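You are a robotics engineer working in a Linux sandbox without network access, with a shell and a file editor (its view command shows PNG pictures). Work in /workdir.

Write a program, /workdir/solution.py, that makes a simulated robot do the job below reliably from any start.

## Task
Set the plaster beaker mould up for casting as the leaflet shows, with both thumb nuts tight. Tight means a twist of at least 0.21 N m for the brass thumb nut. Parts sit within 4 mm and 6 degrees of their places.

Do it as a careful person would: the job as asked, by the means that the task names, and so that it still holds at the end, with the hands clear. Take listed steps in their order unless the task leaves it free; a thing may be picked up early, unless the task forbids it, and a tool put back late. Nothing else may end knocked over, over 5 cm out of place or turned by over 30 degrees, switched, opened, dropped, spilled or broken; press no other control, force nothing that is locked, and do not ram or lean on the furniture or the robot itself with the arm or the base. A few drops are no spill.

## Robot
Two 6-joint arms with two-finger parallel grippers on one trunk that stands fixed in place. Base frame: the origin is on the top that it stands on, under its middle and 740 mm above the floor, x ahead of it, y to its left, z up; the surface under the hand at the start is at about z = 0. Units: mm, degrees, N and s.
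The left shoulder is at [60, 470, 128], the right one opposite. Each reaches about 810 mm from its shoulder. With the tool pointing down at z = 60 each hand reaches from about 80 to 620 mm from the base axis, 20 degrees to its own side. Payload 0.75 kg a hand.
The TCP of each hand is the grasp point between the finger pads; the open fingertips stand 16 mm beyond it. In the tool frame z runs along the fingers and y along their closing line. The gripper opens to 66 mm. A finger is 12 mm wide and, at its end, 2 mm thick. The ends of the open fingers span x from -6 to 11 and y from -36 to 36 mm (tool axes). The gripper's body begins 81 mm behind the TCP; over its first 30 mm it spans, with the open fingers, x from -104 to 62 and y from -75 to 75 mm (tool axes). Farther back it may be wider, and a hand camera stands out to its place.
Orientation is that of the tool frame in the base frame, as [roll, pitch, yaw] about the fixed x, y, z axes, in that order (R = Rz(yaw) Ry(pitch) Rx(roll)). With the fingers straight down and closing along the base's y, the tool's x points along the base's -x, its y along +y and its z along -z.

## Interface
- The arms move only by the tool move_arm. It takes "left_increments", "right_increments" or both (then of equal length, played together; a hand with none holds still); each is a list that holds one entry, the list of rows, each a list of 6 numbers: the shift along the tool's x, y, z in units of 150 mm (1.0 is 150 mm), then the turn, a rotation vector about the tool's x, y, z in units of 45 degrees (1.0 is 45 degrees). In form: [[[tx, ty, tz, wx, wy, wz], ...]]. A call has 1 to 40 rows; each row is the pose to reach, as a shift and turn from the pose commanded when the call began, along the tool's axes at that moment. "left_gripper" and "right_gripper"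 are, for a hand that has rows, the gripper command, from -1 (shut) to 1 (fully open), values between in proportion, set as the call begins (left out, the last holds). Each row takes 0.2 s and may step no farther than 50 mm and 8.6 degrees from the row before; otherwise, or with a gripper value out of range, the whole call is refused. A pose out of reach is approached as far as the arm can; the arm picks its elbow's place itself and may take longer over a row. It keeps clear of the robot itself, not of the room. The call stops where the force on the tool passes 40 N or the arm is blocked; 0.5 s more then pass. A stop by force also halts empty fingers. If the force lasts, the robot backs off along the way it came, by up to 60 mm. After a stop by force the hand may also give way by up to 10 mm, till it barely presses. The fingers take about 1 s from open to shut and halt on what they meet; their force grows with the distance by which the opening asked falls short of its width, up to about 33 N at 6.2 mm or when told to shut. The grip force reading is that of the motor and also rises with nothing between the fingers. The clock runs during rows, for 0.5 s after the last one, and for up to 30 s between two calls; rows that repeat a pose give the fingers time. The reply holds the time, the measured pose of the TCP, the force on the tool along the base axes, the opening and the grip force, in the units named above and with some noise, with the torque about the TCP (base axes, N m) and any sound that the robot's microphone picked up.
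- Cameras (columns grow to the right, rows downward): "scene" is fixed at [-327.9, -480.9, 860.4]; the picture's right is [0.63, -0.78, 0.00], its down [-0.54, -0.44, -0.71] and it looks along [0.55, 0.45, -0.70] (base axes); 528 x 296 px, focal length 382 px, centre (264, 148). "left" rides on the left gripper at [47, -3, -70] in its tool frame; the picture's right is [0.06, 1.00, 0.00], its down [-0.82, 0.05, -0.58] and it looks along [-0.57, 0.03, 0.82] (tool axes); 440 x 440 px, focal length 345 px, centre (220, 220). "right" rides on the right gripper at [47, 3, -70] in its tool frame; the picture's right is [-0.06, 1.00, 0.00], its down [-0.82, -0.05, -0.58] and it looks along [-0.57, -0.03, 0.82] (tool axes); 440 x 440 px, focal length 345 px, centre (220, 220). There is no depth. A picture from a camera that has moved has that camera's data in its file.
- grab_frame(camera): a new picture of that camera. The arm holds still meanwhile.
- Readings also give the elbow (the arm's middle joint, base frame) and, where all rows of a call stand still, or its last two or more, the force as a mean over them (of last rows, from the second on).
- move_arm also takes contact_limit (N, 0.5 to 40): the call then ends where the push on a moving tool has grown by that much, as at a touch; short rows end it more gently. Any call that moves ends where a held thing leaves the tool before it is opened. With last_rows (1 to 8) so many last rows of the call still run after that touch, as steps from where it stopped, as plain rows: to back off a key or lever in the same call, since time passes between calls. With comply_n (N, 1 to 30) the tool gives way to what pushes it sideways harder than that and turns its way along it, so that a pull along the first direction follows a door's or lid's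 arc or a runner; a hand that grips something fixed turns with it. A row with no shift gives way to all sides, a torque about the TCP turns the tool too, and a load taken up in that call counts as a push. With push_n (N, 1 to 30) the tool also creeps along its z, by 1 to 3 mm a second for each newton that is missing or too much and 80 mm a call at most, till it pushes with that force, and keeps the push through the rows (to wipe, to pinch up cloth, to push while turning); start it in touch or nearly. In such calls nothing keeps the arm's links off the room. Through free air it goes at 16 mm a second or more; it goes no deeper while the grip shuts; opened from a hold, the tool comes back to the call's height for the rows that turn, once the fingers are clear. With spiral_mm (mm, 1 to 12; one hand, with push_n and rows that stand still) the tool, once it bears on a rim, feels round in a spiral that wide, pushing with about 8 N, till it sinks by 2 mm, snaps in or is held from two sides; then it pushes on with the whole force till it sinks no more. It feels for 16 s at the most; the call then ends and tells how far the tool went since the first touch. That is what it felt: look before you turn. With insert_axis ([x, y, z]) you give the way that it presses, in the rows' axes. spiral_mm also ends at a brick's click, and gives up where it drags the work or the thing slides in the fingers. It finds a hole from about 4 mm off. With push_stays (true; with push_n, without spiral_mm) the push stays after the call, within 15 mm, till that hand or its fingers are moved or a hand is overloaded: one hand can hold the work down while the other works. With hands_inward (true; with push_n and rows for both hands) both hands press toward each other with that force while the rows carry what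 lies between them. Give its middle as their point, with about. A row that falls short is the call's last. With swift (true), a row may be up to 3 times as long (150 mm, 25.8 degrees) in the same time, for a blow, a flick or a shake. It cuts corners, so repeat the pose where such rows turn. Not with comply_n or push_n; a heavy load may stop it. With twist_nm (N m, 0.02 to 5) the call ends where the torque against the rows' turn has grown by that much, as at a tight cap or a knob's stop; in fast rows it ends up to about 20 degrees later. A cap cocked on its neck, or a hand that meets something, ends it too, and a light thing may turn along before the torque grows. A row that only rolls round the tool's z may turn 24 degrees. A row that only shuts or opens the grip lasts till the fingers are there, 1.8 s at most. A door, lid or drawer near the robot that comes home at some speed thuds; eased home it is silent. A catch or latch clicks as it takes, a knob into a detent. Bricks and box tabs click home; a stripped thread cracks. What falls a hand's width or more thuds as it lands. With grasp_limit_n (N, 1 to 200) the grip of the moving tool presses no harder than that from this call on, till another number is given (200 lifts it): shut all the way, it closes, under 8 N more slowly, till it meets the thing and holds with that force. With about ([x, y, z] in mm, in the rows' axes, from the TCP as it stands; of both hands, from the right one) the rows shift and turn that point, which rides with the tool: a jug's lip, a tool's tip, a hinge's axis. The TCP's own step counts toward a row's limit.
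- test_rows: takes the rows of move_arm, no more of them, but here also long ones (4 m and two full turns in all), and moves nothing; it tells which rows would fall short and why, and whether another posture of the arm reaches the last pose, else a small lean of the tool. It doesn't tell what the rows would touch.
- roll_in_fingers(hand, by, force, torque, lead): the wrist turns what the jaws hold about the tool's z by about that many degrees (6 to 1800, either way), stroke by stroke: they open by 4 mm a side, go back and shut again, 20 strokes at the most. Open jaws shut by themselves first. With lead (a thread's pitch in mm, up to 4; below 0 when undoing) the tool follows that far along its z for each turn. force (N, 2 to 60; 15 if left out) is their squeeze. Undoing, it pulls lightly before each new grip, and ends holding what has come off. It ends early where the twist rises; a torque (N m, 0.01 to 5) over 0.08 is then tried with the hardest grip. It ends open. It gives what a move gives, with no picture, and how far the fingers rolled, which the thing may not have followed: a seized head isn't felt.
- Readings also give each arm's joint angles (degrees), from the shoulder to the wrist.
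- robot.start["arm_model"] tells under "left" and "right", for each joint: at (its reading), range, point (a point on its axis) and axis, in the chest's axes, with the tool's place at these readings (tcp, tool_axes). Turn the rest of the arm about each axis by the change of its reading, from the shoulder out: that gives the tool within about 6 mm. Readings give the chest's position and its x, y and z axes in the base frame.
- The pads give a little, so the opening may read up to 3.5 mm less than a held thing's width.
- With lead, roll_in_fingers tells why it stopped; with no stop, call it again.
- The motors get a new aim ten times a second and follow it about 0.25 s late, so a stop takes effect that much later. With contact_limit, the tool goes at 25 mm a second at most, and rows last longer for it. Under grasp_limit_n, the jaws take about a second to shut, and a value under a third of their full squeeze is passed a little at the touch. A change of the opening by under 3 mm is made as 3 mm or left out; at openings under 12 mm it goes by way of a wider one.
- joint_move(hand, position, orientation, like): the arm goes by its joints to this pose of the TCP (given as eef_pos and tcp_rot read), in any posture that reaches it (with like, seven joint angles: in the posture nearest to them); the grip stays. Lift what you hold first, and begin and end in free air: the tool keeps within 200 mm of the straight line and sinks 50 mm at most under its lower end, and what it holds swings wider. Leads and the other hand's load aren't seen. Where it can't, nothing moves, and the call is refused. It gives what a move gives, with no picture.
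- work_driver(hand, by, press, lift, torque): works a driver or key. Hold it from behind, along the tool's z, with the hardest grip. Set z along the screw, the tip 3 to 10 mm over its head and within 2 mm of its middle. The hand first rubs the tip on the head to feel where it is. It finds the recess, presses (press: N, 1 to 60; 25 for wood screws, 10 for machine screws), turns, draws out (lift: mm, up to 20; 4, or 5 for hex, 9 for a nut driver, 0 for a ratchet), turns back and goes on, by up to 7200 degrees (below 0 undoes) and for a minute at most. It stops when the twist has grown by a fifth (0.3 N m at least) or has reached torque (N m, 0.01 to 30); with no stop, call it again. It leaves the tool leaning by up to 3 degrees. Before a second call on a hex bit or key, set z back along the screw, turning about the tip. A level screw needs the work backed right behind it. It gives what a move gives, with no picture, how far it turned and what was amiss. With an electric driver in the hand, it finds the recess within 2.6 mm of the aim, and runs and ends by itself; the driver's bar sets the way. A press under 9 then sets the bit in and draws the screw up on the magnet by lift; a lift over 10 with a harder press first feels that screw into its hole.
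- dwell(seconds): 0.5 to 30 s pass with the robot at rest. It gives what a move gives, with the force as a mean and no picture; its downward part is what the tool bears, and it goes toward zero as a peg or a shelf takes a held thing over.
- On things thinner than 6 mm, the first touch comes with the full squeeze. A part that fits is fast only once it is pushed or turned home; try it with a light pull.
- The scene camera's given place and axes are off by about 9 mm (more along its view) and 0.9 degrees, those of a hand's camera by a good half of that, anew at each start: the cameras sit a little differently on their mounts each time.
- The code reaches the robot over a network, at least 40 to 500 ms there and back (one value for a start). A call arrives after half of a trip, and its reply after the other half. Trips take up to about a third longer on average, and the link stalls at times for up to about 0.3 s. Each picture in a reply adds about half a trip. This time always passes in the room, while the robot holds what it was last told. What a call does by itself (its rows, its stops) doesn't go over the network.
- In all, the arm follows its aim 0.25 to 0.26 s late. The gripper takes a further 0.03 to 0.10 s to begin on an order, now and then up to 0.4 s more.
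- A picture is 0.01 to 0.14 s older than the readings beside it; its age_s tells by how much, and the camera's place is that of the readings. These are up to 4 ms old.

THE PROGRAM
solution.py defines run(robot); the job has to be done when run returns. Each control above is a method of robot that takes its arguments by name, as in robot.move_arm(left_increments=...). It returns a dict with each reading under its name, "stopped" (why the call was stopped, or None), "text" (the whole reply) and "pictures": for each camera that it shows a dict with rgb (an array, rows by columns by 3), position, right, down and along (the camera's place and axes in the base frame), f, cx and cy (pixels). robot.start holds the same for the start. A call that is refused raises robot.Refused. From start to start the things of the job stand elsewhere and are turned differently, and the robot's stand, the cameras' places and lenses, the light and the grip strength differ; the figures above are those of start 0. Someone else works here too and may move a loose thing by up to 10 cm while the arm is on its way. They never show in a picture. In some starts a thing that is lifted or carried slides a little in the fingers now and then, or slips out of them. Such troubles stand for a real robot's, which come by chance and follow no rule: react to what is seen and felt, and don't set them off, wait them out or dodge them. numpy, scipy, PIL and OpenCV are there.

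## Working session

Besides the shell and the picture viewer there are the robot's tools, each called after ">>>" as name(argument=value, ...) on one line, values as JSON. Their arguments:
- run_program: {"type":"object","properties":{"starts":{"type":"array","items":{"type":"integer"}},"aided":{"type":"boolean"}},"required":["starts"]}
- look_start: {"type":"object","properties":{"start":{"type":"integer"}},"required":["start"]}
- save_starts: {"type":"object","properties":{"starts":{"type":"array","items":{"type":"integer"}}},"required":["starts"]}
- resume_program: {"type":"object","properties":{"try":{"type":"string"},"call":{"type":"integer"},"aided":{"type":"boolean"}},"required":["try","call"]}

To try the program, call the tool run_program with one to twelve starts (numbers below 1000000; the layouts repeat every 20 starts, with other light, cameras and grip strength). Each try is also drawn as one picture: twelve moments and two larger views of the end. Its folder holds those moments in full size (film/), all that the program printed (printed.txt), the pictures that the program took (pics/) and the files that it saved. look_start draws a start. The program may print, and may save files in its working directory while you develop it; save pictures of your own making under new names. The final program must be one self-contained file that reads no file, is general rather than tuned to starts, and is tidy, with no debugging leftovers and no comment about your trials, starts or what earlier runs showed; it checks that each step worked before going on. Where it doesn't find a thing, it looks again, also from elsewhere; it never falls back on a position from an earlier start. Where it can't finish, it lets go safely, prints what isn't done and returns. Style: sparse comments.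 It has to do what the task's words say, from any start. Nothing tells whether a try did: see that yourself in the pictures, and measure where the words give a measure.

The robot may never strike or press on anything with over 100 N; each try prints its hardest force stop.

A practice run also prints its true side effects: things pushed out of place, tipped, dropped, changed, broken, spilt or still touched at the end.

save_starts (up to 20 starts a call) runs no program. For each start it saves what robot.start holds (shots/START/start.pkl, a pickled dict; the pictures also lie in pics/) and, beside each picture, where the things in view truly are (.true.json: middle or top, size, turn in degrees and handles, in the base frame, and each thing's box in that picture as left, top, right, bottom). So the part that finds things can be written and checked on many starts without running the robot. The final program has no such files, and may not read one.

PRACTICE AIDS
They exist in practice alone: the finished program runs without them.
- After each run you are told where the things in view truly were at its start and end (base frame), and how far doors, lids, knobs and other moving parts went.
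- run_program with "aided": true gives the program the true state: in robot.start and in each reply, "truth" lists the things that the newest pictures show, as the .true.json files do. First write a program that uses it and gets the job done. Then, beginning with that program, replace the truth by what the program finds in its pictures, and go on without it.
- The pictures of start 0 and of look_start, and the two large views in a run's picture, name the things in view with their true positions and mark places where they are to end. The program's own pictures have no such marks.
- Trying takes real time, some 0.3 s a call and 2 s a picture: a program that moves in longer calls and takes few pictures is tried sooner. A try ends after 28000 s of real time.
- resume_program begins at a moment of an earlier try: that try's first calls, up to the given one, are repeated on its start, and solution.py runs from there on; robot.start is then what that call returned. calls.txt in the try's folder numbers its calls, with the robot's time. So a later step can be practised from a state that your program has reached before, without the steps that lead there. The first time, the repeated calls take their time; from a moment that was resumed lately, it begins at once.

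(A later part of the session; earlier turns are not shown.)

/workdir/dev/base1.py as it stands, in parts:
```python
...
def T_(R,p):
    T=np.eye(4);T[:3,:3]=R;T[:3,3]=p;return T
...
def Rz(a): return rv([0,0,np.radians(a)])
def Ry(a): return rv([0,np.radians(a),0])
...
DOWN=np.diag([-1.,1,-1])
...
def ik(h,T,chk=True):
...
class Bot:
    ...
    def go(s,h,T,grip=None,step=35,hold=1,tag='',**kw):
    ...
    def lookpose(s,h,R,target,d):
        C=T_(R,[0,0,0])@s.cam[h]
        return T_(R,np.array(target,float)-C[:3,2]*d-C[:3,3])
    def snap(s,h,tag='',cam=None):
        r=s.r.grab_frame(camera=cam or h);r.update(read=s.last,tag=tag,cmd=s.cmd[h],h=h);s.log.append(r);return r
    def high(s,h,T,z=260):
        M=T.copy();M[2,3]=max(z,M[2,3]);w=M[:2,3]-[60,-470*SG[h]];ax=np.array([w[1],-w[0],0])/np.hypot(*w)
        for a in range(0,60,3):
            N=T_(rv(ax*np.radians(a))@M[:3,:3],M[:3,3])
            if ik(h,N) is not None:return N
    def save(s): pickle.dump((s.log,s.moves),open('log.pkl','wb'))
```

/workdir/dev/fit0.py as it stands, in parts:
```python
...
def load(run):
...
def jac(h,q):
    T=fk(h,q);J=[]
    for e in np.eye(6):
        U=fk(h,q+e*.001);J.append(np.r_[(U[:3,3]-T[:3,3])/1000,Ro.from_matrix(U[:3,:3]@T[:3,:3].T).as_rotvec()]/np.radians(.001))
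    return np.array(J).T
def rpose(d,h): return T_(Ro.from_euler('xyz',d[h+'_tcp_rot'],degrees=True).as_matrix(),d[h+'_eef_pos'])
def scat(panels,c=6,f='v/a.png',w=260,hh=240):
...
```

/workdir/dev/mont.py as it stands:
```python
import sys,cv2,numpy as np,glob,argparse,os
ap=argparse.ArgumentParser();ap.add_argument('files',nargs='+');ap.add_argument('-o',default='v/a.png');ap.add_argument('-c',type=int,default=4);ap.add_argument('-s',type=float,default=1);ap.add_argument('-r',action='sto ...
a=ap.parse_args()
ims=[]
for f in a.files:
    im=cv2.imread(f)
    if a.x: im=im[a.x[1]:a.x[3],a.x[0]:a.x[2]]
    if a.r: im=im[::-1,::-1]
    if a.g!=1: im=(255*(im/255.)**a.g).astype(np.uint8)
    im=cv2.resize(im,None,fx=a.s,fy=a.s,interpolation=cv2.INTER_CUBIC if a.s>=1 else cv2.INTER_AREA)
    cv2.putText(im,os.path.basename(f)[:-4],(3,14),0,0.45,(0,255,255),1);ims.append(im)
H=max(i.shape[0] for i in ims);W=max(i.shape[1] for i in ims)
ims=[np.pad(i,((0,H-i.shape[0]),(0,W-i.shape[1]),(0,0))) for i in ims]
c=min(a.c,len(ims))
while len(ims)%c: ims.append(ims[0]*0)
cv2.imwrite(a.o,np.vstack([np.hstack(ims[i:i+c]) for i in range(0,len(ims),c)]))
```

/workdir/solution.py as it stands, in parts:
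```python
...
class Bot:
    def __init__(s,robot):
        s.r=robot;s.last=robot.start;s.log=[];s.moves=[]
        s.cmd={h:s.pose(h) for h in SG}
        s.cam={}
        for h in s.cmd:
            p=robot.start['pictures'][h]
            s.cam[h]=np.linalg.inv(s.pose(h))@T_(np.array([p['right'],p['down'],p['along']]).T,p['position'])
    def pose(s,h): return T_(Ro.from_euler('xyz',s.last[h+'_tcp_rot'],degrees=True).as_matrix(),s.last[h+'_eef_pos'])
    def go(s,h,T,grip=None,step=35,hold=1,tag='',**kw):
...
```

View /workdir/v/a.png

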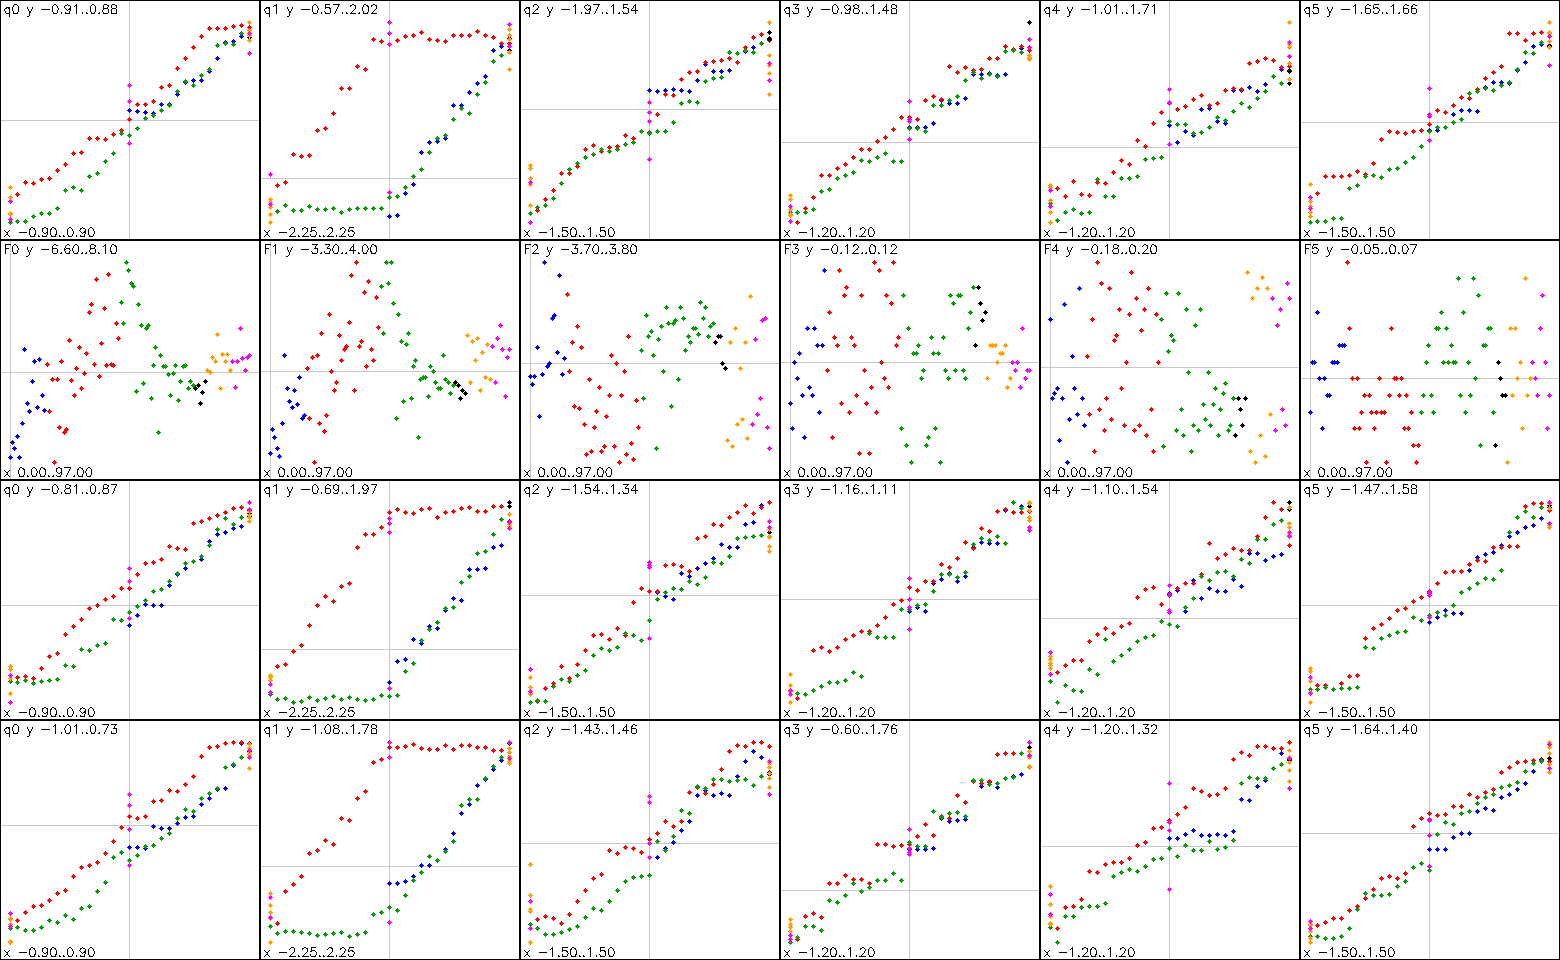

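```bash
cd /workdir
cat dev/base1.py > solution.py; cat >> solution.py <<'EOF'
def run(robot):
    b=Bot(robot)
    b.go('left',b.high('left',b.cmd['left']))
    b.go('left',T_(Rz(-90)@Ry(-55)@DOWN,[300,170,300]))
    for y in(-90,-45,0,45,90,135,180):
        b.go('right',T_(Rz(y)@DOWN,[300,-90,230]),hold=2);b.snap('left','grip')
    b.go('right',T_(Rz(90)@DOWN,[300,-90,230]),hold=4,grip=-1);b.snap('left','grip')
    b.go('left',T_(Rz(-90)@Ry(-55)@DOWN,[300,60,250]))
    for y in(90,0):
        b.go('right',T_(Rz(y)@DOWN,[300,-90,230]),hold=4,grip=0);b.snap('left','grip')
    b.go('left',T_(DOWN,[300,420,260]))
    h='right'
    for tg,yaw in[((272,-133,20),60),((443,-2,40),55)]:
        T=b.lookpose(h,Rz(yaw)@Ry(-30)@DOWN,tg,150);T[2,3]=max(T[2,3],45 if yaw==60 else 65)
        b.go(h,b.high(h,b.cmd[h]),grip=1);b.go(h,b.high(h,T));b.go(h,T);b.snap(h,'side')
    for P in([300,-290],[540,-230]):
        b.go(h,b.high(h,b.cmd[h]),grip=-.5);T=T_(DOWN,P+[60]);b.go(h,b.high(h,T));b.go(h,T)
        z0=28 if P[0]==300 else 16
        for z in list(range(24,-25,-4)):
            if not b.go(h,T_(DOWN,P+[z0+z]),hold=3,tag='press') or b.last[h+'_wrist_force'][2]>22:break
        for d in([4,0],[8,0],[0,0],[-8,0],[0,0],[0,4],[0,8],[0,0],[0,-8],[0,0]):
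            b.go(h,T_(DOWN,[P[0]+d[0],P[1]+d[1],z0+z]),hold=3,tag='press')
        for z in list(range(z,30,6)):
            b.go(h,T_(DOWN,P+[z0+z]),hold=3,tag='press')
    b.go(h,b.high(h,b.cmd[h]))
    b.save()
EOF
```

```text
(no output)
```

>>> run_program(starts=[0], aided=true)

```text
start 0: the program ran to its end; ended at 161 s after 97 calls; force stops 0; side effects: none; picture: runs/008_start0/film.png
truly, at the start (base frame, mm): mould clamp base middle [325.0, 25.0, 101.0], turned -90.0 degrees; plaster foot block middle [410.0, 315.0, 29.0], turned -90.0 degrees; plaster mould half middle [269.0, 316.0, 50.0], turned -22.0 degrees; plaster mould half middle [133.0, 261.0, 45.0], turned -57.0 degrees; mould hoop middle [389.0, -351.0, 20.0], turned 28.0 degrees; plaster pouring collar middle [382.0, 199.0, 28.0], turned -144.0 degrees; wooden clamp bar middle [167.0, -244.0, 18.0], turned -21.0 degrees; slip funnel middle [443.0, -2.0, 39.0], turned -104.0 degrees; brass thumb nut middle [272.0, -133.0, 21.0], turned -13.0 degrees; brass thumb nut middle [354.0, -227.0, 21.0], turned -152.0 degrees; mould board middle [325.0, 25.0, 6.0], turned -90.0 degrees; wooden funnel ring middle [415.0, -150.0, 24.0], turned -90.0 degrees; mould leaflet middle [591.0, 320.0, 133.0], turned -90.0 degrees
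truly, at the end (base frame, mm): mould clamp base middle [324.0, 24.0, 101.0], turned -90.0 degrees; plaster foot block middle [410.0, 315.0, 29.0], turned -90.0 degrees; plaster mould half middle [269.0, 316.0, 50.0], turned -22.0 degrees; plaster mould half middle [133.0, 261.0, 45.0], turned -57.0 degrees; mould hoop middle [389.0, -351.0, 20.0], turned 28.0 degrees; plaster pouring collar middle [382.0, 199.0, 28.0], turned -144.0 degrees; wooden clamp bar middle [167.0, -244.0, 18.0], turned -21.0 degrees; slip funnel middle [443.0, -2.0, 39.0], turned -104.0 degrees; brass thumb nut middle [272.0, -133.0, 21.0], turned -13.0 degrees; brass thumb nut middle [354.0, -227.0, 21.0], turned -152.0 degrees; wooden funnel ring middle [415.0, -150.0, 24.0], turned -90.0 degrees; orange t-shirt middle [309.0, 571.0, 35.0], its own corners (two of the hem, then the upper outer ends) [[229.0, 576.0, 2.0], [306.0, 595.0, 2.0], [326.0, 471.0, 1.0], [249.0, 643.0, 3.0]], the middle of its top edge [402.0, 519.0, 2.0], 18% lying open; mould leaflet middle [591.0, 320.0, 133.0], turned -90.0 degrees; mould board middle [325.0, 25.0, 6.0], turned -90.0 degrees
```

```bash
cd /workdir; d=$(ls -d runs/* | tail -1); python3 dev/mont.py -r $(ls $d/pics/*left.png | tail -n +2) $(ls $d/pics/*right.png | tail -n +2) -s 0.9 -c 4 -g 0.7
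cat > /tmp/b.py <<'EOF'
exec(open('/workdir/dev/fit0.py').read())
L,M=pickle.load(open('runs/008_start0/log.pkl','rb'));h='right';M=[m for m in M if m['tag']=='press']
q=np.array([ik(h,rpose(m['read'],h),False) for m in M]);c=np.array([ik(h,m['cmd'],False) for m in M])
Fo=np.array([m['read'].get(h+'_mean force',m['read'][h+'_wrist_force'])+m['read'][h+'_torque'] for m in M])
tau=np.array([jac(h,a).T@f for a,f in zip(q,Fo)]);col=[m['cmd'][0,3]>400 for m in M]
pn=[(c[:,j]-q[:,j],tau[:,j],'tau%d/e'%j,col) for j in range(6)]+[(np.arange(len(q)),Fo[:,j],'F%d'%j,col) for j in range(3)]
P=np.array([m['read'][h+'_eef_pos'] for m in M]);C=np.array([m['cmd'][:3,3] for m in M])
pn+=[(C[:,2],P[:,2],'z/zc',col),(C[:,2],Fo[:,2],'Fz/zc',col),(np.arange(len(q)),(P-C)[:,0],'ex',col)]
scat(pn,f='v/b.png')
EOF
python3 /tmp/b.py
```

```text
(no output)
```

View /workdir/v/a.png

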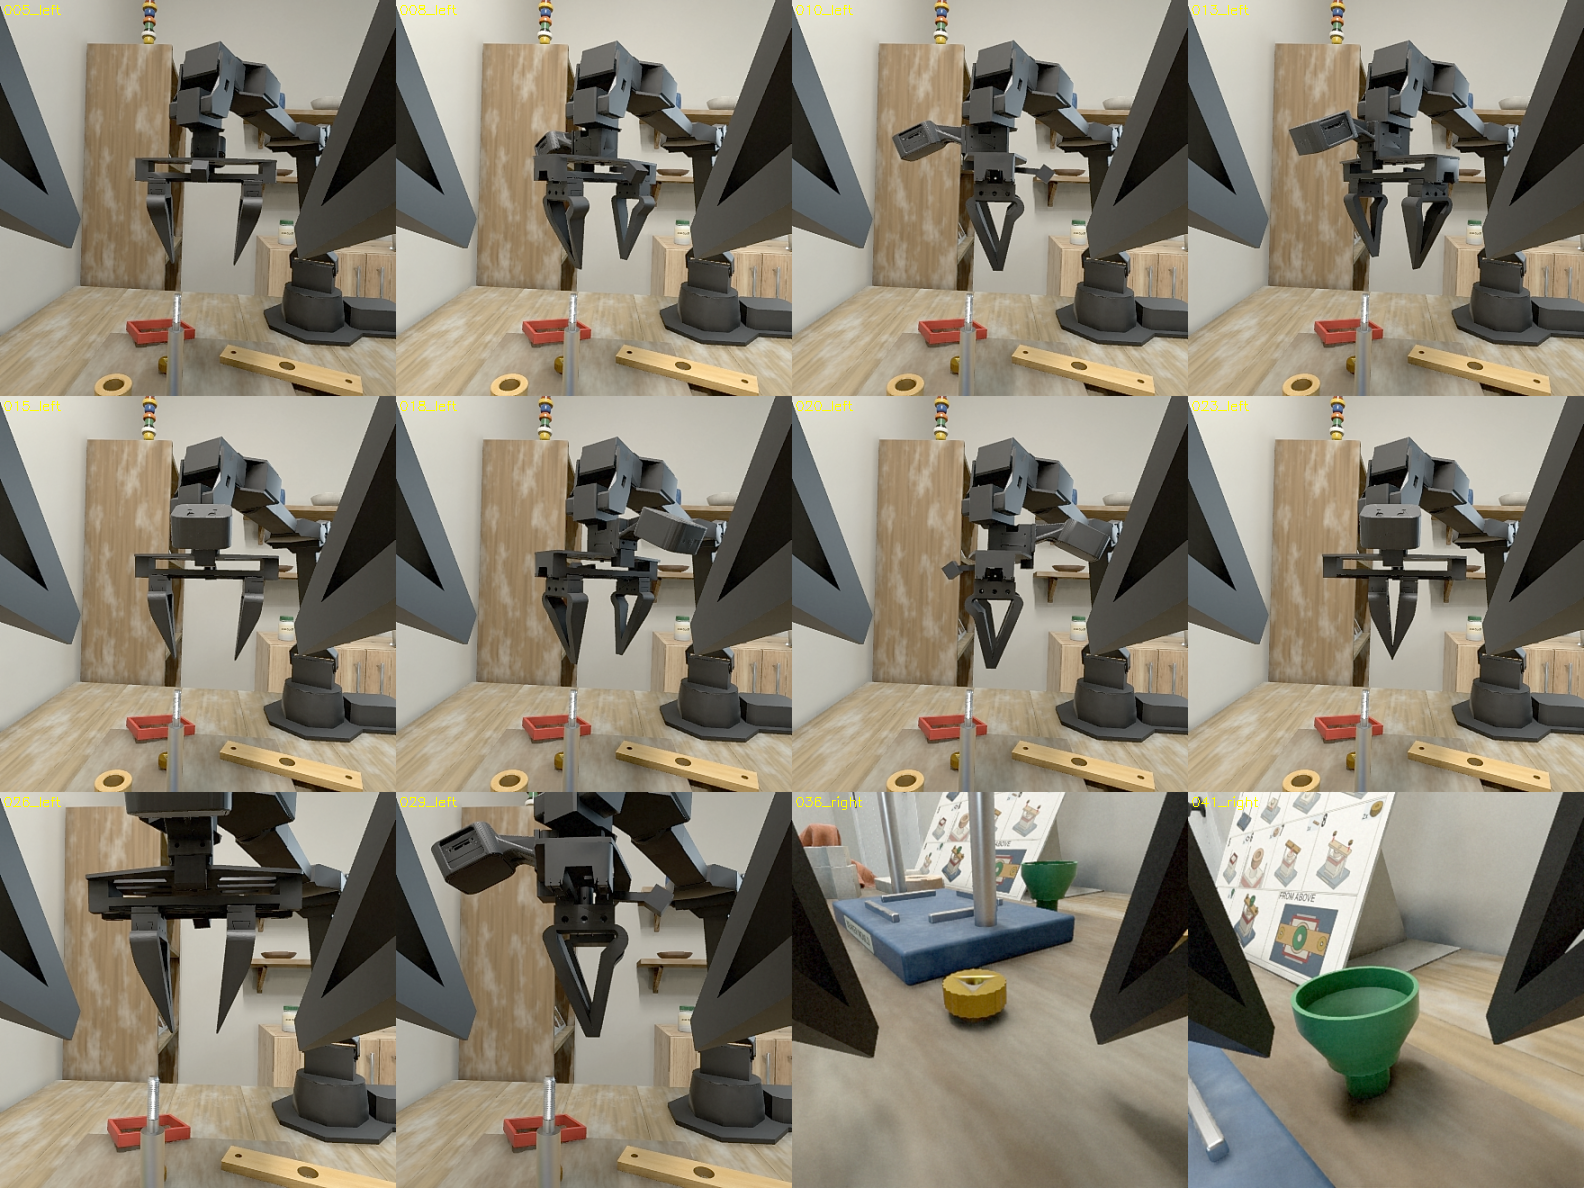

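View /workdir/v/b.png

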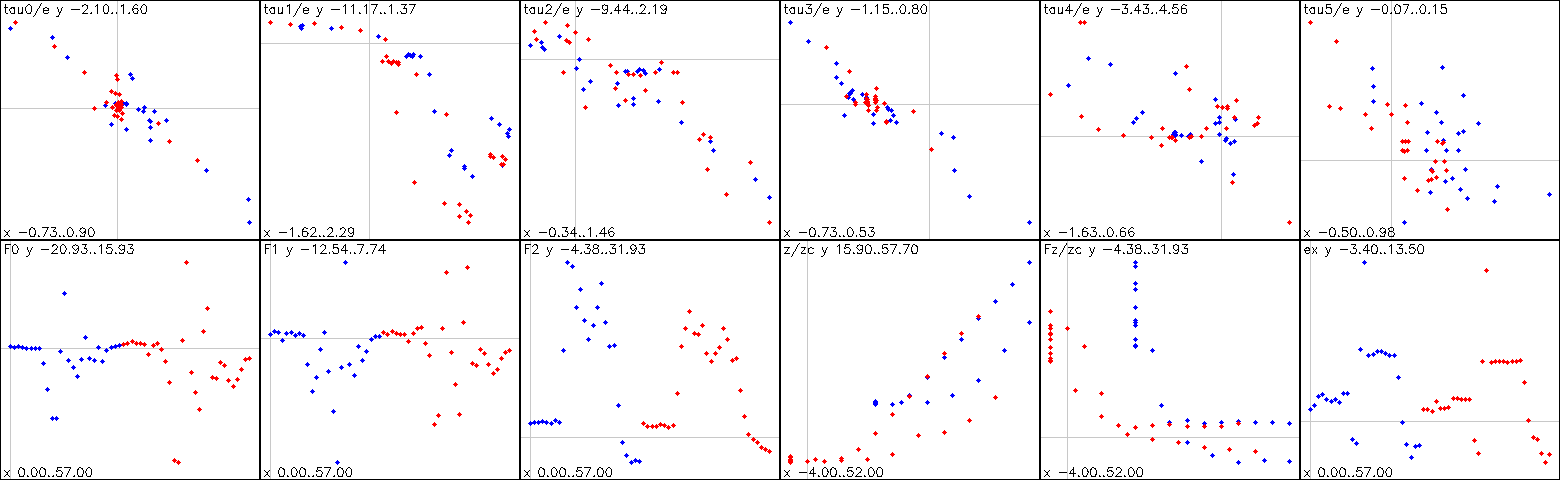

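```bash
cd /workdir
mkdir -p src; cat > src/a_geometry.py <<'EOF'
"""Sets the plaster beaker mould up in the leaflet's order. Units: mm, degrees, N, N m."""
from functools import cached_property
from itertools import product

import cv2
import numpy as np
from numpy.linalg import inv, norm
from scipy.spatial.transform import Rotation

UP = np.array([0.0, 0.0, 1.0])


class Trouble(Exception):
    """A step did not work."""


# ---------------------------------------------------------------- poses

def pose(position=(0, 0, 0), turn=(0, 0, 0)):
    position, turn = np.broadcast_arrays(np.array(position, float), np.radians(turn))
    T = np.zeros(position.shape[:-1] + (4, 4))
    T[..., :3, :3] = Rotation.from_rotvec(turn.reshape(-1, 3).copy()).as_matrix().reshape(turn.shape + (3,))
    T[..., :3, 3] = position
    T[..., 3, 3] = 1
    return T


def spin(axis, degrees):
    a = np.radians(degrees)
    i, j = (axis + 1) % 3, (axis + 2) % 3
    T = np.zeros(np.shape(a) + (4, 4))
    T[..., axis, axis] = T[..., 3, 3] = 1
    T[..., i, i] = T[..., j, j] = np.cos(a)
    T[..., j, i], T[..., i, j] = np.sin(a), -np.sin(a)
    return T


def nudge(x):
    x = np.asarray(x, float)
    return pose(x[..., :3], x[..., 3:])


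def between(A, B):
    """The shift and turn that take pose A to pose B, in A's axes."""
    D = inv(A) @ B
    turn = Rotation.from_matrix(D[..., :3, :3].reshape(-1, 3, 3)).as_rotvec(degrees=True)
    return np.concatenate([D[..., :3, 3], turn.reshape(D.shape[:-2] + (3,))], -1)


def apply(T, points):
    return np.asarray(points) @ np.swapaxes(T[..., :3, :3], -1, -2) + T[..., None, :3, 3]


def point(T, p):
    return T[..., :3, :3] @ np.asarray(p, float) + T[..., :3, 3]


def raised(T, height):
    return pose((0, 0, height)) @ T


def unit(v):
    return v / (norm(v, axis=-1, keepdims=True) + 1e-9)


def heading(T):
    return np.degrees(np.arctan2(T[..., 1, 0], T[..., 0, 0]))


def tilt(T):
    return np.degrees(np.arccos(np.clip(T[..., 2, 2], -1, 1)))


DOWN = spin(1, 180)


EOF
cat > src/b_shapes.py <<'EOF'
# ---------------------------------------------------------------- shapes

class Box:
    def __init__(self, x, y, z):
        self.lo, self.hi = np.array([sorted(s) if np.ndim(s) else (-s, s) for s in (x, y, z)], float).T

    def distance(self, p):
        d = np.maximum(self.lo - p, p - self.hi)
        return norm(np.maximum(d, 0), axis=-1) + np.minimum(d.max(-1), 0)

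    def crossing(self, p, ray, inset):
        a, b = (self.lo + inset - p) / (ray + 1e-12), (self.hi - inset - p) / (ray + 1e-12)
        return np.minimum(a, b).max(-1), np.maximum(a, b).min(-1)

    def edges(self):
        corners = np.array(list(product(*zip(self.lo, self.hi))))
        return [line(corners[i], corners[i | bit]) for i in range(8) for bit in (1, 2, 4) if not i & bit]

    def outline(self, eye):
        return []


class Round:
    """An upright cylinder, or a cone if the radius at the top is given."""

    def __init__(self, radius, z, x=0.0, top=None):
        self.r0, self.r1 = radius, radius if top is None else top
        self.z0, self.z1 = z
        self.x = x
        wide = max(self.r0, self.r1)
        self.lo, self.hi = np.array([x - wide, -wide, self.z0]), np.array([x + wide, wide, self.z1])

    def radius(self, z):
        return self.r0 + (self.r1 - self.r0) * (z - self.z0) / (self.z1 - self.z0)

    def distance(self, p):
        z = p[..., 2]
        a = np.hypot(p[..., 0] - self.x, p[..., 1]) - self.radius(np.clip(z, self.z0, self.z1))
        b = np.maximum(self.z0 - z, z - self.z1)
        return np.hypot(np.maximum(a, 0), np.maximum(b, 0)) + np.minimum(np.maximum(a, b), 0)

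    def crossing(self, p, ray, inset):
        o, d = p[:, :2] - (self.x, 0), ray[:, :2]
        dd = (d * d).sum(1) + 1e-12
        middle = -(o * d).sum(1) / dd
        half = np.sqrt(np.maximum(middle ** 2 - ((o * o).sum(1) - (min(self.r0, self.r1) - inset) ** 2) / dd, 0))
        a, b = (np.array([[self.z0 + inset], [self.z1 - inset]]) - p[:, 2]) / (ray[:, 2] + 1e-12)
        return np.maximum(middle - half, np.minimum(a, b)), np.minimum(middle + half, np.maximum(a, b))

    def edges(self):
        return [circle(self.r0, self.z0, self.x), circle(self.r1, self.z1, self.x)]

    def outline(self, eye):
        c = self.radius(eye[2]) / (np.hypot(eye[0] - self.x, eye[1]) + 1e-9)
        if abs(c) >= 1:
            return []
        sides = np.arctan2(eye[1], eye[0] - self.x) + np.arccos(c) * np.array([-1, 1])
        return [line(*[(self.x + r * np.cos(a), r * np.sin(a), z) for r, z in ((self.r0, self.z0), (self.r1, self.z1))])
                for a in sides]


def line(a, b, spacing=2.0):
    """Edge samples, as rows of position and direction."""
    a, b = np.array(a, float), np.array(b, float)
    n = int(np.clip(norm(b - a) / spacing, 2, 80))
    along = np.arange(1, n)[:, None] / n
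    return np.hstack([a + along * (b - a), np.tile(unit(b - a), (n - 1, 1))])


def circle(radius, z, x=0.0):
    a = np.linspace(0, 2 * np.pi, int(max(24, 3.2 * radius)), endpoint=False) + 0.05
    return np.c_[x + radius * np.cos(a), radius * np.sin(a), z + 0 * a, -np.sin(a), np.cos(a), 0 * a]


class Shape:
    def __init__(self, colour, solids, holes=(), lines=()):
        self.colour, self.solids, self.holes = colour, solids, holes
        self.lo, self.hi = np.min([s.lo for s in solids], 0), np.max([s.hi for s in solids], 0)
        self.middle, self.size = (self.lo + self.hi) / 2, norm(self.hi - self.lo)
        creases = np.vstack([e for s in [*solids, *holes] for e in s.edges()] + list(lines))
        _, first = np.unique(creases[:, :3].round(1), axis=0, return_index=True)
        creases = creases[np.sort(first)]
        self.creases = creases[abs(self.distance(creases[:, :3])) < 0.05]

    def distance(self, p):
        d = np.min([s.distance(p) for s in self.solids], 0)
        for hole in self.holes:
            d = np.maximum(d, hole.r0 - np.hypot(p[..., 0] - hole.x, p[..., 1]) if isinstance(hole, Round)
                           else (hole.hi[:2] - abs(p[..., :2])).min(-1))
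        return d

    def hides(self, p, eye, inset=0.3):
        ray, length = unit(eye - p), norm(eye - p, axis=1)
        gaps = [hole.crossing(p, ray, -inset) for hole in self.holes]
        hidden = np.zeros(len(p), bool)
        for solid in self.solids:
            a, b = solid.crossing(p, ray, inset)
            a, b = np.maximum(a, 0), np.minimum(b, length)
            hit = b > a
            for c, d in gaps:
                hit &= (c > a + 1e-6) | (d < b - 1e-6)
            hidden |= hit
        return hidden

    def edges(self, eye):
        edges = np.vstack([self.creases] + [e for s in self.solids for e in s.outline(eye)])
        return edges[~self.hides(edges[:, :3], eye)]


BOARD_TOP, STUD_X, STUD_TOP = 12.0, 88.0, 178.0
SIDES = (-1, 1)

BOARD = Shape(None, [Box(160, 370, (0, BOARD_TOP))])
PLATE = Shape("blue", [Box(109.6, 69.6, (0, 19.8))]
              + [Box(39.6, (46.5 * s, 51.2 * s), (19.8, 27.6)) for s in SIDES]
              + [Box((56.5 * s, 61.2 * s), 29.6, (19.8, 27.6)) for s in SIDES])
BASE = Shape("blue", PLATE.solids + [Round(7.9, (19.8, 145), STUD_X * s) for s in SIDES]
             + [Round(3.9, (145, STUD_TOP - 0.8), STUD_X * s) for s in SIDES])
FOOT = Shape("white", [Box(54, 44, (0, 20)), Round(25, (20, 33), top=23)])
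HALF = Shape("white", [Box(54, (0.3, 44), (0, 48)), Box(49, (0.3, 39), (48, 75))],
             [Round(26, (0, 75))], [line((26 * s, 0.3, 0), (26 * s, 0.3, 75)) for s in SIDES])
HOOP = Shape("red", [Box(56, 46, (0, 18))], [Box(50.2, 40.2, (0, 18))])
COLLAR = Shape("pink", [Round(24, (0, 10)), Round(35, (10, 32))], [Round(16, (0, 32))])
BAR = Shape("wood", [Box(105, 22, (0, 12))],
            [Round(12.3, (0, 12))] + [Round(4.7, (0, 12), STUD_X * s) for s in SIDES])
NUT = Shape("brass", [Round(9, (0, 6)), Round(14.6, (6, 17))], [Round(4, (0, 17))])
RING = Shape("wood", [Round(24, (0, 24))], [Round(13.3, (0, 24))])
FUNNEL = Shape("green", [Round(10, (0, 18)), Round(16, (18, 22)), Round(16, (22, 44), top=28), Round(28, (44, 54))],
               lines=[circle(26, 54)])


EOF
cat > src/c_vision.py <<'EOF'
# ---------------------------------------------------------------- pictures

DIRECTIONS = 8
FINGER_TIP = 16.0
# Outline of the finger on the +y side with the grip shut, in the tool frame.
FINGER_LINES = [((-4, 0, 16), (-16, 2.4, -24)), ((-4, 0, 16), (8, 0, 16)), ((8, 1.5, 16), (19, 14, -20))]


class Fingers:
    """The fingers' outline as the hand's own camera sees it."""

    def __init__(self, width):
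        one = np.vstack([line(a, b, 1.0) for a, b in FINGER_LINES]) + (0, width / 2, 0, 0, 0, 0)
        self.lines = np.vstack([one, one * (1, -1, 1, 1, -1, 1)])
        self.middle = np.zeros(3)

    def edges(self, eye):
        return self.lines


def step(value, start, end):
    return np.clip((value - start) / (end - start), 0, 1)


class View:
    def __init__(self, arm, picture):
        self.arm, self.joints, self.width = arm, arm.joints, arm.width
        self.rgb = np.asarray(picture["rgb"], np.float32)
        self.focal, self.centre = picture["f"], np.array([picture["cx"], picture["cy"]]) - 0.5
        self.last = np.array(self.rgb.shape[1::-1]) - 1

    @property
    def camera(self):
        return self.arm.camera(self.joints)

    def pixels(self, p):
        return p[..., :2] / np.maximum(p[..., 2:], 1) * self.focal + self.centre

    def index(self, pixels):
        u = np.clip(pixels + 0.5, 0, self.last).astype(np.intp)
        return u[..., 1], u[..., 0]

    @cached_property
    def frame(self):
        return np.pad(np.ones(self.last[::-1] - 5, bool), 3)

    @cached_property
    def free(self):
        """Pixels that the fingers don't cover."""
        covered = np.zeros(self.frame.shape, np.uint8)
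        corners = np.vstack([np.reshape(FINGER_LINES, (-1, 3)), [(-22, 4, -42), (-22, 24, -42), (25, 21, -40)]])
        for side in SIDES:
            p = apply(inv(self.arm.mount()), (corners + (0, self.width / 2, 0)) * (1, side, 1))
            cv2.fillConvexPoly(covered, cv2.convexHull(self.pixels(p).round().astype(np.int32)), 1)
        return self.frame & (cv2.dilate(covered, np.ones((11, 11))) == 0)

    @cached_property
    def chamfer(self):
        """For each direction, the distance to the nearest edge that runs that way."""
        level = cv2.GaussianBlur(np.log(self.rgb + 20), (0, 0), 0.9)
        gx, gy = cv2.Sobel(level, -1, 1, 0) / 8, cv2.Sobel(level, -1, 0, 1) / 8
        best = (gx * gx + gy * gy).argmax(2)[..., None]
        gx, gy = np.take_along_axis(gx, best, 2)[..., 0], np.take_along_axis(gy, best, 2)[..., 0]
        edge = (cv2.Canny(np.int16(gx * 2000), np.int16(gy * 2000), 50, 110, L2gradient=True) > 0) & self.free
        way = np.arctan2(gx, -gy) / np.pi * DIRECTIONS
        maps = []
        for k in range(DIRECTIONS):
            alike = abs((way - k + DIRECTIONS / 2) % DIRECTIONS - DIRECTIONS / 2) < 1
            maps.append(cv2.distanceTransform(np.uint8(~(edge & alike)), cv2.DIST_L2, 3))
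        return np.uint8(np.minimum(maps, 60) * 4)

    def visible(self, shape, T, screens=(), most=260):
        """Edge samples of a shape at pose T that show; screens may hide them. All poses are in the camera's frame."""
        edges = shape.edges(inv(T)[:3, 3])
        p = apply(T, edges[:, :3])
        shown = (self.frame if isinstance(shape, Fingers) else self.free)[self.index(self.pixels(p))] & (p[:, 2] > 20)
        for other, where in screens:
            back = inv(where)
            shown[shown] = ~other.hides(apply(back, p[shown]), back[:3, 3], -0.7)
        edges = edges[shown]
        return edges[np.linspace(0, len(edges) - 1, min(most, len(edges))).astype(int)]

    def closeness(self, edges, T, blur):
        """How near the picture's edges lie to the samples (0 to 1), for many poses T."""
        R = np.swapaxes(T[:, :3, :3], 1, 2).astype(np.float32)
        p, d = np.float32(edges[:, :3]) @ R + np.float32(T[:, None, :3, 3]), np.float32(edges[:, 3:]) @ R
        way = np.arctan2(d[..., 1] * p[..., 2] - p[..., 1] * d[..., 2], d[..., 0] * p[..., 2] - p[..., 0] * d[..., 2])
        at = self.index(self.pixels(p))
        gap = self.chamfer[(np.rint(way * (DIRECTIONS / np.pi)).astype(np.intp) % DIRECTIONS, *at)]
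        worth = 1 / (1 + (np.arange(256, dtype=np.float32) / 4 / blur) ** 2)
        return np.where(self.free[at], worth[gap], 0.3).mean(1)

    def match(self, edges, T, reach):
        """For each sample, the picture's edge across it: place, normal and weight."""
        u = self.pixels(apply(T, edges[:, :3]))
        along = unit(self.pixels(apply(T, edges[:, :3] + 0.5 * edges[:, 3:])) - u)
        across = along[:, ::-1] * (-1, 1)
        s = np.arange(-reach - 1, reach + 1.1, 0.5)
        grid = u[:, None, None] + s[:, None, None] * across[:, None, None] \
            + np.arange(-2, 3)[:, None] * along[:, None, None]
        grid = np.float32(grid).reshape(len(u), -1, 2)
        strip = cv2.remap(self.rgb, grid, None, cv2.INTER_CUBIC, borderMode=cv2.BORDER_REPLICATE)
        strip = strip.reshape(len(u), len(s), 5, 3).mean(2)
        slope = norm(strip[:, 2:] - strip[:, :-2], axis=2) / (strip.mean((1, 2))[:, None] + 30)
        a, b, c, s = slope[:, :-2], slope[:, 1:-1], slope[:, 2:], s[2:-2]
        merit = ((b >= c) & (b > a)) * 0.6 * np.tanh(b / 0.6) * np.exp(-1.2 * (s / reach) ** 2)
        at = np.arange(len(u)), merit.argmax(1)
        found = s[at[1]] + 0.5 * np.clip(0.5 * (a - c)[at] / ((a - 2 * b + c)[at] - 1e-9), -0.5, 0.5)
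        return u + found[:, None] * across, across, step(merit[at], 0.025, 0.1)


class Sighting:
    """A shape's edges matched in one view."""

    def __init__(self, view, shape, T, reach, screens=()):
        self.view, self.reach = view, reach
        edges = view.visible(shape, T, screens)
        self.points, self.count = edges[:, :3], len(edges)
        self.place, self.across, self.weight = \
            view.match(edges, T, reach) if len(edges) else (np.zeros((0, 2)), np.zeros((0, 2)), np.zeros(0))

    def misses(self, T):
        p = apply(T, self.points)
        scale = np.maximum(1, 170 / np.maximum(p[:, 2], 20))
        return ((self.view.pixels(p) - self.place) * self.across).sum(1), p, scale

    def support(self, T):
        miss, _, scale = self.misses(T)
        return float((self.weight * (abs(miss) < scale)).sum())

    def equations(self, T):
        """Normal equations for a nudge of T."""
        miss, p, scale = self.misses(T)
        slope = np.c_[self.across, -(self.across * p[:, :2]).sum(1) / p[:, 2]] * (self.view.focal / p[:, 2:])
        slope = slope @ T[:3, :3]
        J = np.hstack([slope, np.radians(np.cross(self.points, slope))])
        w = self.weight / (1 + (miss / np.maximum(0.45 * self.reach, 0.8 * scale)) ** 2) ** 2 / scale ** 2
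        return J.T @ (J * w[:, None]), J.T @ (w * miss)


def adjust(terms, spread, x=None, reaches=(5, 3, 2, 2)):
    """Finds the x that lays all edges on the pictures. A term is (view, shape, pose in the camera for x, screens).

    Returns x and, for each term, the number of samples that lie on an edge and the number in view.
    """
    spread = np.array(spread, float)
    x = np.zeros(len(spread)) if x is None else np.array(x, float)
    probes = np.vstack([np.zeros(len(x)), np.eye(len(x)) * 0.01])
    for reach in reaches:
        seen = [Sighting(view, shape, where(x), reach, screens) for view, shape, where, screens in terms]
        links = [between(T[0], T[1:]).T / 0.01 for T in (term[2](x + probes) for term in terms)]
        for _ in range(3):
            H, g = np.diag(spread ** -2), x / spread ** 2
            for sighting, term, link in zip(seen, terms, links):
                h, b = sighting.equations(term[2](x))
                H, g = H + link.T @ h @ link, g + link.T @ b
            x = x - np.linalg.solve(H, g)
    return x, np.array([s.support(t[2](x)) for s, t in zip(seen, terms)]), np.array([s.count for s in seen])


def explore(terms, spread, rounds=7, tries=260, seed=0):
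    """A random search for the x near which adjust should begin."""
    spread = np.array(spread, float)
    random = np.random.default_rng(seed)
    best, cover = np.zeros(len(spread)), np.diag(spread ** 2)
    for k, blur in enumerate(np.geomspace(7, 1.5, rounds)):
        if k % 3 == 0:
            samples = [view.visible(shape, where(best), screens, 110) for view, shape, where, screens in terms]
        x = np.vstack([best, random.multivariate_normal(best, cover, tries, method="cholesky")])
        merit = -0.004 * ((x / spread) ** 2).sum(1)
        for (view, _, where, _), edges in zip(terms, samples):
            if len(edges):
                merit += view.closeness(edges, where(x), blur) * len(edges) / sum(map(len, samples))
        elite = x[np.argsort(-merit)[:tries // 12]]
        best, cover = elite[0], 0.8 * np.cov(elite.T) + 0.08 * cover
    return best


EOF
cat > src/d_arm.py <<'EOF'
# ---------------------------------------------------------------- arms

class Arm:
    """One arm's geometry. Joints are waist, shoulder, elbow, forearm roll, wrist and tool roll."""

    # Joint offsets, camera mount, sag of shoulder and elbow.
    ERROR_SPREAD = [1.5, 1, 1, 2.5, 2.5, 2.5, 4, 4, 5, 0.7, 0.7, 0.7, 0.4, 0.4]
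    LOWEST = np.array([-150, -70, 28, -80, 15, -164])
    HIGHEST = np.array([150, 63, 160, 80, 118, 164])

    def __init__(self, side, start):
        self.side = side
        model = start["arm_model"][side]
        _, shoulder, _, elbow, _, wrist, _ = np.array(model["point"], float)
        self.shoulder = shoulder + start["chest position"]
        self.upper, self.fore, self.hand = norm(elbow - shoulder), norm(wrist - elbow), norm(model["tcp"] - wrist)
        self.crook = np.degrees(np.arccos(unit(elbow - shoulder)[2])) - model["at"][1]
        self.errors = np.zeros(len(self.ERROR_SPREAD))
        self.read(start)
        picture = start["pictures"][side]
        axes = np.array([picture["right"], picture["down"], picture["along"]]).T
        self.given_mount = inv(self.forward(self.joints)) \
            @ pose(picture["position"], Rotation.from_matrix(axes).as_rotvec(degrees=True))

    def read(self, reply):
        side = self.side
        turn = Rotation.from_euler("xyz", reply[side + "_tcp_rot"], degrees=True).as_rotvec(degrees=True)
        self.joints = self.inverse(pose(reply[side + "_eef_pos"], turn))
        self.width = float(reply[side + "_width"])
        self.force = np.array(reply.get(side + "_mean force", reply[side + "_wrist_force"]), float)
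        self.torque = np.array(reply[side + "_torque"], float)

    def links(self, q):
        q = np.moveaxis(np.asarray(q, float), -1, 0)
        waist = spin(2, q[0])
        elbow = self.shoulder + (waist @ spin(1, q[1] + self.crook))[..., :3, 2] * self.upper
        T = waist @ spin(1, q[1] + q[2])
        wrist = elbow + T[..., :3, 2] * self.fore
        T = T @ spin(2, q[3]) @ spin(1, q[4]) @ spin(2, q[5])
        T[..., :3, 3] = wrist + T[..., :3, 2] * self.hand
        return elbow, wrist, T

    def forward(self, q):
        return self.links(q)[2]

    def inverse(self, T):
        w = T[..., :3, 3] - self.hand * T[..., :3, 2] - self.shoulder
        span = norm(w, axis=-1)
        waist = np.degrees(np.arctan2(w[..., 1], w[..., 0]))
        slant = np.arccos(w[..., 2] / span)
        upper, fore = (np.degrees(slant + s * np.arccos(np.clip((a * a + span ** 2 - b * b) / (2 * a * span), -1, 1)))
                       for s, a, b in ((-1, self.upper, self.fore), (1, self.fore, self.upper)))
        M = np.swapaxes(spin(2, waist) @ spin(1, fore), -1, -2) @ T
        hand = np.degrees([np.arctan2(M[..., 1, 2], M[..., 0, 2]), np.arccos(np.clip(M[..., 2, 2], -1, 1)),
                           np.arctan2(M[..., 2, 1], -M[..., 2, 0])])
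        return np.stack([waist, upper - self.crook, fore - upper + self.crook, *hand], -1)

    def misreading(self, q, errors):
        upper, fore = np.sin(np.radians(q[..., 1] + self.crook)), np.sin(np.radians(q[..., 1] + q[..., 2]))
        return errors[..., :6] + (errors[..., 12] * (upper + 0.7 * fore - 1))[..., None] * np.eye(6)[1] \
            + (errors[..., 13] * (fore - 1))[..., None] * np.eye(6)[2]

    def mount(self, errors=None):
        return self.given_mount @ nudge((self.errors if errors is None else errors)[..., 6:12])

    def tool(self, q=None, errors=None):
        """Where the tool truly is at the joint readings q."""
        q = self.joints if q is None else q
        return self.forward(q + self.misreading(q, self.errors if errors is None else errors))

    def camera(self, q, errors=None):
        return self.tool(q, errors) @ self.mount(errors)

    def solve(self, T):
        """The joint readings at which the tool truly is at T."""
        q = self.inverse(T)
        return q - self.misreading(q, self.errors)

    def reaches(self, q):
        return ((q >= self.LOWEST) & (q <= self.HIGHEST)).all(-1)


EOF
cat > dev/lib.py <<'EOF'
import glob,pickle,time,sys,json,os
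os.environ.setdefault('OPENBLAS_NUM_THREADS','1')
for _f in sorted(glob.glob('/workdir/src/*.py')): exec(compile(open(_f).read(),_f,'exec'))
np.set_printoptions(suppress=True,linewidth=200,precision=2)
def draw(view,items,z=1.2,text='',crop=None):
    o=cv2.resize(np.ascontiguousarray(view.rgb[...,::-1].astype(np.uint8)),None,fx=z,fy=z,interpolation=cv2.INTER_CUBIC)
    for it in items:
        s=Sighting(view,it[0],it[1],2,it[2] if len(it)>2 else ())
        if not s.count: continue
        m,p,sc=s.misses(it[1])
        for u,g in zip(view.pixels(p),(abs(m)<sc)&(s.weight>.3)):
            cv2.circle(o,tuple(np.round(((u+.5)*z-.5)*8).astype(int)),7,(0,255,0) if g else (0,0,255),-1,cv2.LINE_AA,3)
    o=o[::-1,::-1].copy()
    cv2.putText(o,text,(3,14),0,0.45,(0,255,255),1)
    return o
def mont(ims,c=4,f='/workdir/v/a.png'):
    ims=list(ims);c=min(c,len(ims))
    while len(ims)%c:ims.append(ims[0]*0)
    cv2.imwrite(f,np.vstack([np.hstack(ims[i:i+c]) for i in range(0,len(ims),c)]))
def oldviews(run,s):
    start=pickle.load(open(f'/workdir/shots/{s}/start.pkl','rb'));arms={h:Arm(h,start) for h in('left','right')};V=[]
    for r in pickle.load(open(f'/workdir/runs/{run}/log.pkl','rb'))[0]:
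        a=arms[r['h']];a.read(r['read']);v=View(a,r['pictures'][r['h']]);v.tag=r['tag'];V.append(v)
    return arms,V
EOF
cat > /tmp/a.py <<'EOF'
exec(open('/workdir/dev/lib.py').read())
from scipy.optimize import least_squares
X0=np.eye(4);X0[:3,:3]=Rotation.from_euler('ZYX',[86.55,0,-35.1],degrees=True).as_matrix();X0[:3,3]=[48.1,-3.66,-70.9]
D=[]
for run,s,W,p in [('006_start0',0,pose((325,25,12),(0,0,-90)),[-1.19,0.28,-0.01,1.79,-1.8,-1.82,-2.83,-0.24,2.33,0.17,-0.25,0.53]),('006_start3',3,pose((345,-37,12),(0,0,-170)),[0.92,0,0.32,-0.34,2.06,0.1,-1.19,-5.98,-1.4,-0.06,-0.65,0.79])]:
    arms,V=oldviews(run,s);a=arms['left'];a.given_mount=X0;a.errors[:12]=p
    B=[v for v in V if v.tag=='base']
    terms=[(v,BASE,lambda x,v=v:inv(a.camera(v.joints,x[...,:14]))@W@nudge(x[...,14:]),()) for v in B]
    t=time.time();x,su,n=adjust(terms,Arm.ERROR_SPREAD+[.4,.4,.01,.01,.01,.4],np.r_[a.errors,np.zeros(6)],(6,4,3,2,2));print(x,(su/n).round(2),time.time()-t)
    a.errors=x[:14];print(between(np.eye(4),a.mount()))
    D.append((a,[v for v in V if v.tag=='fing' and v.arm is a][:4]+B[:2]))
    print([v.width for v in V if v.tag=='fing'])
pickle.dump([d[0].errors for d in D],open('/tmp/err6.pkl','wb'))
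mont([draw(v,[(Fingers(v.width),inv(a.mount()))]) for a,vs in D for v in (vs[0],vs[2],vs[4])],3)
EOF
python3 /tmp/a.py
```

```text
[-1.28  0.44 -0.14  1.89 -1.84 -0.87 -3.15  0.31  3.02  0.24  0.2   0.15  0.04 -0.21  1.45  0.99  0.   -0.02 -0.01 -0.91] [0.87 0.91 0.89 0.89 0.92 0.92 0.92 0.96 0.86 0.89 0.92 0.92 0.85 0.91 0.92 0.88 0.92 0.94 0.91 0.92 0.89 0.92 0.92 0.84 0.86 0.94 0.72 0.89 0.86 0.92 0.89 0.83 0.84 0.9  0.9  0.92] 1.4077284336090088
[ 45.92  -6.68 -68.6  -28.08 -26.08  83.73]
[66.0, 50.0, 33.0, 17.0, 0.0, 66.0, 50.0, 33.0, 17.0, 0.0]
[ 0.84  0.7  -0.43 -0.31  2.61  1.   -2.97 -4.59 -0.86  0.1   0.05  0.22 -0.26  0.55  0.88 -2.41 -0.    0.01 -0.01  0.23] [0.82 0.89 0.9  0.92 0.88 0.89 0.92 0.91 0.93 0.9  0.91 0.85 0.92 0.9  0.79 0.91 0.93 0.89 0.9  0.8  0.9  0.9  0.92 0.9  0.85 0.84 0.87 0.87 0.88 0.87 0.93 0.93 0.88 0.86 0.93 0.8 ] 1.4053387641906738
[ 52.16  -6.88 -68.97 -28.1  -26.29  83.82]
[66.0, 50.0, 33.0, 17.0, 0.0, 66.0, 50.0, 33.0, 17.0, 0.0]
```

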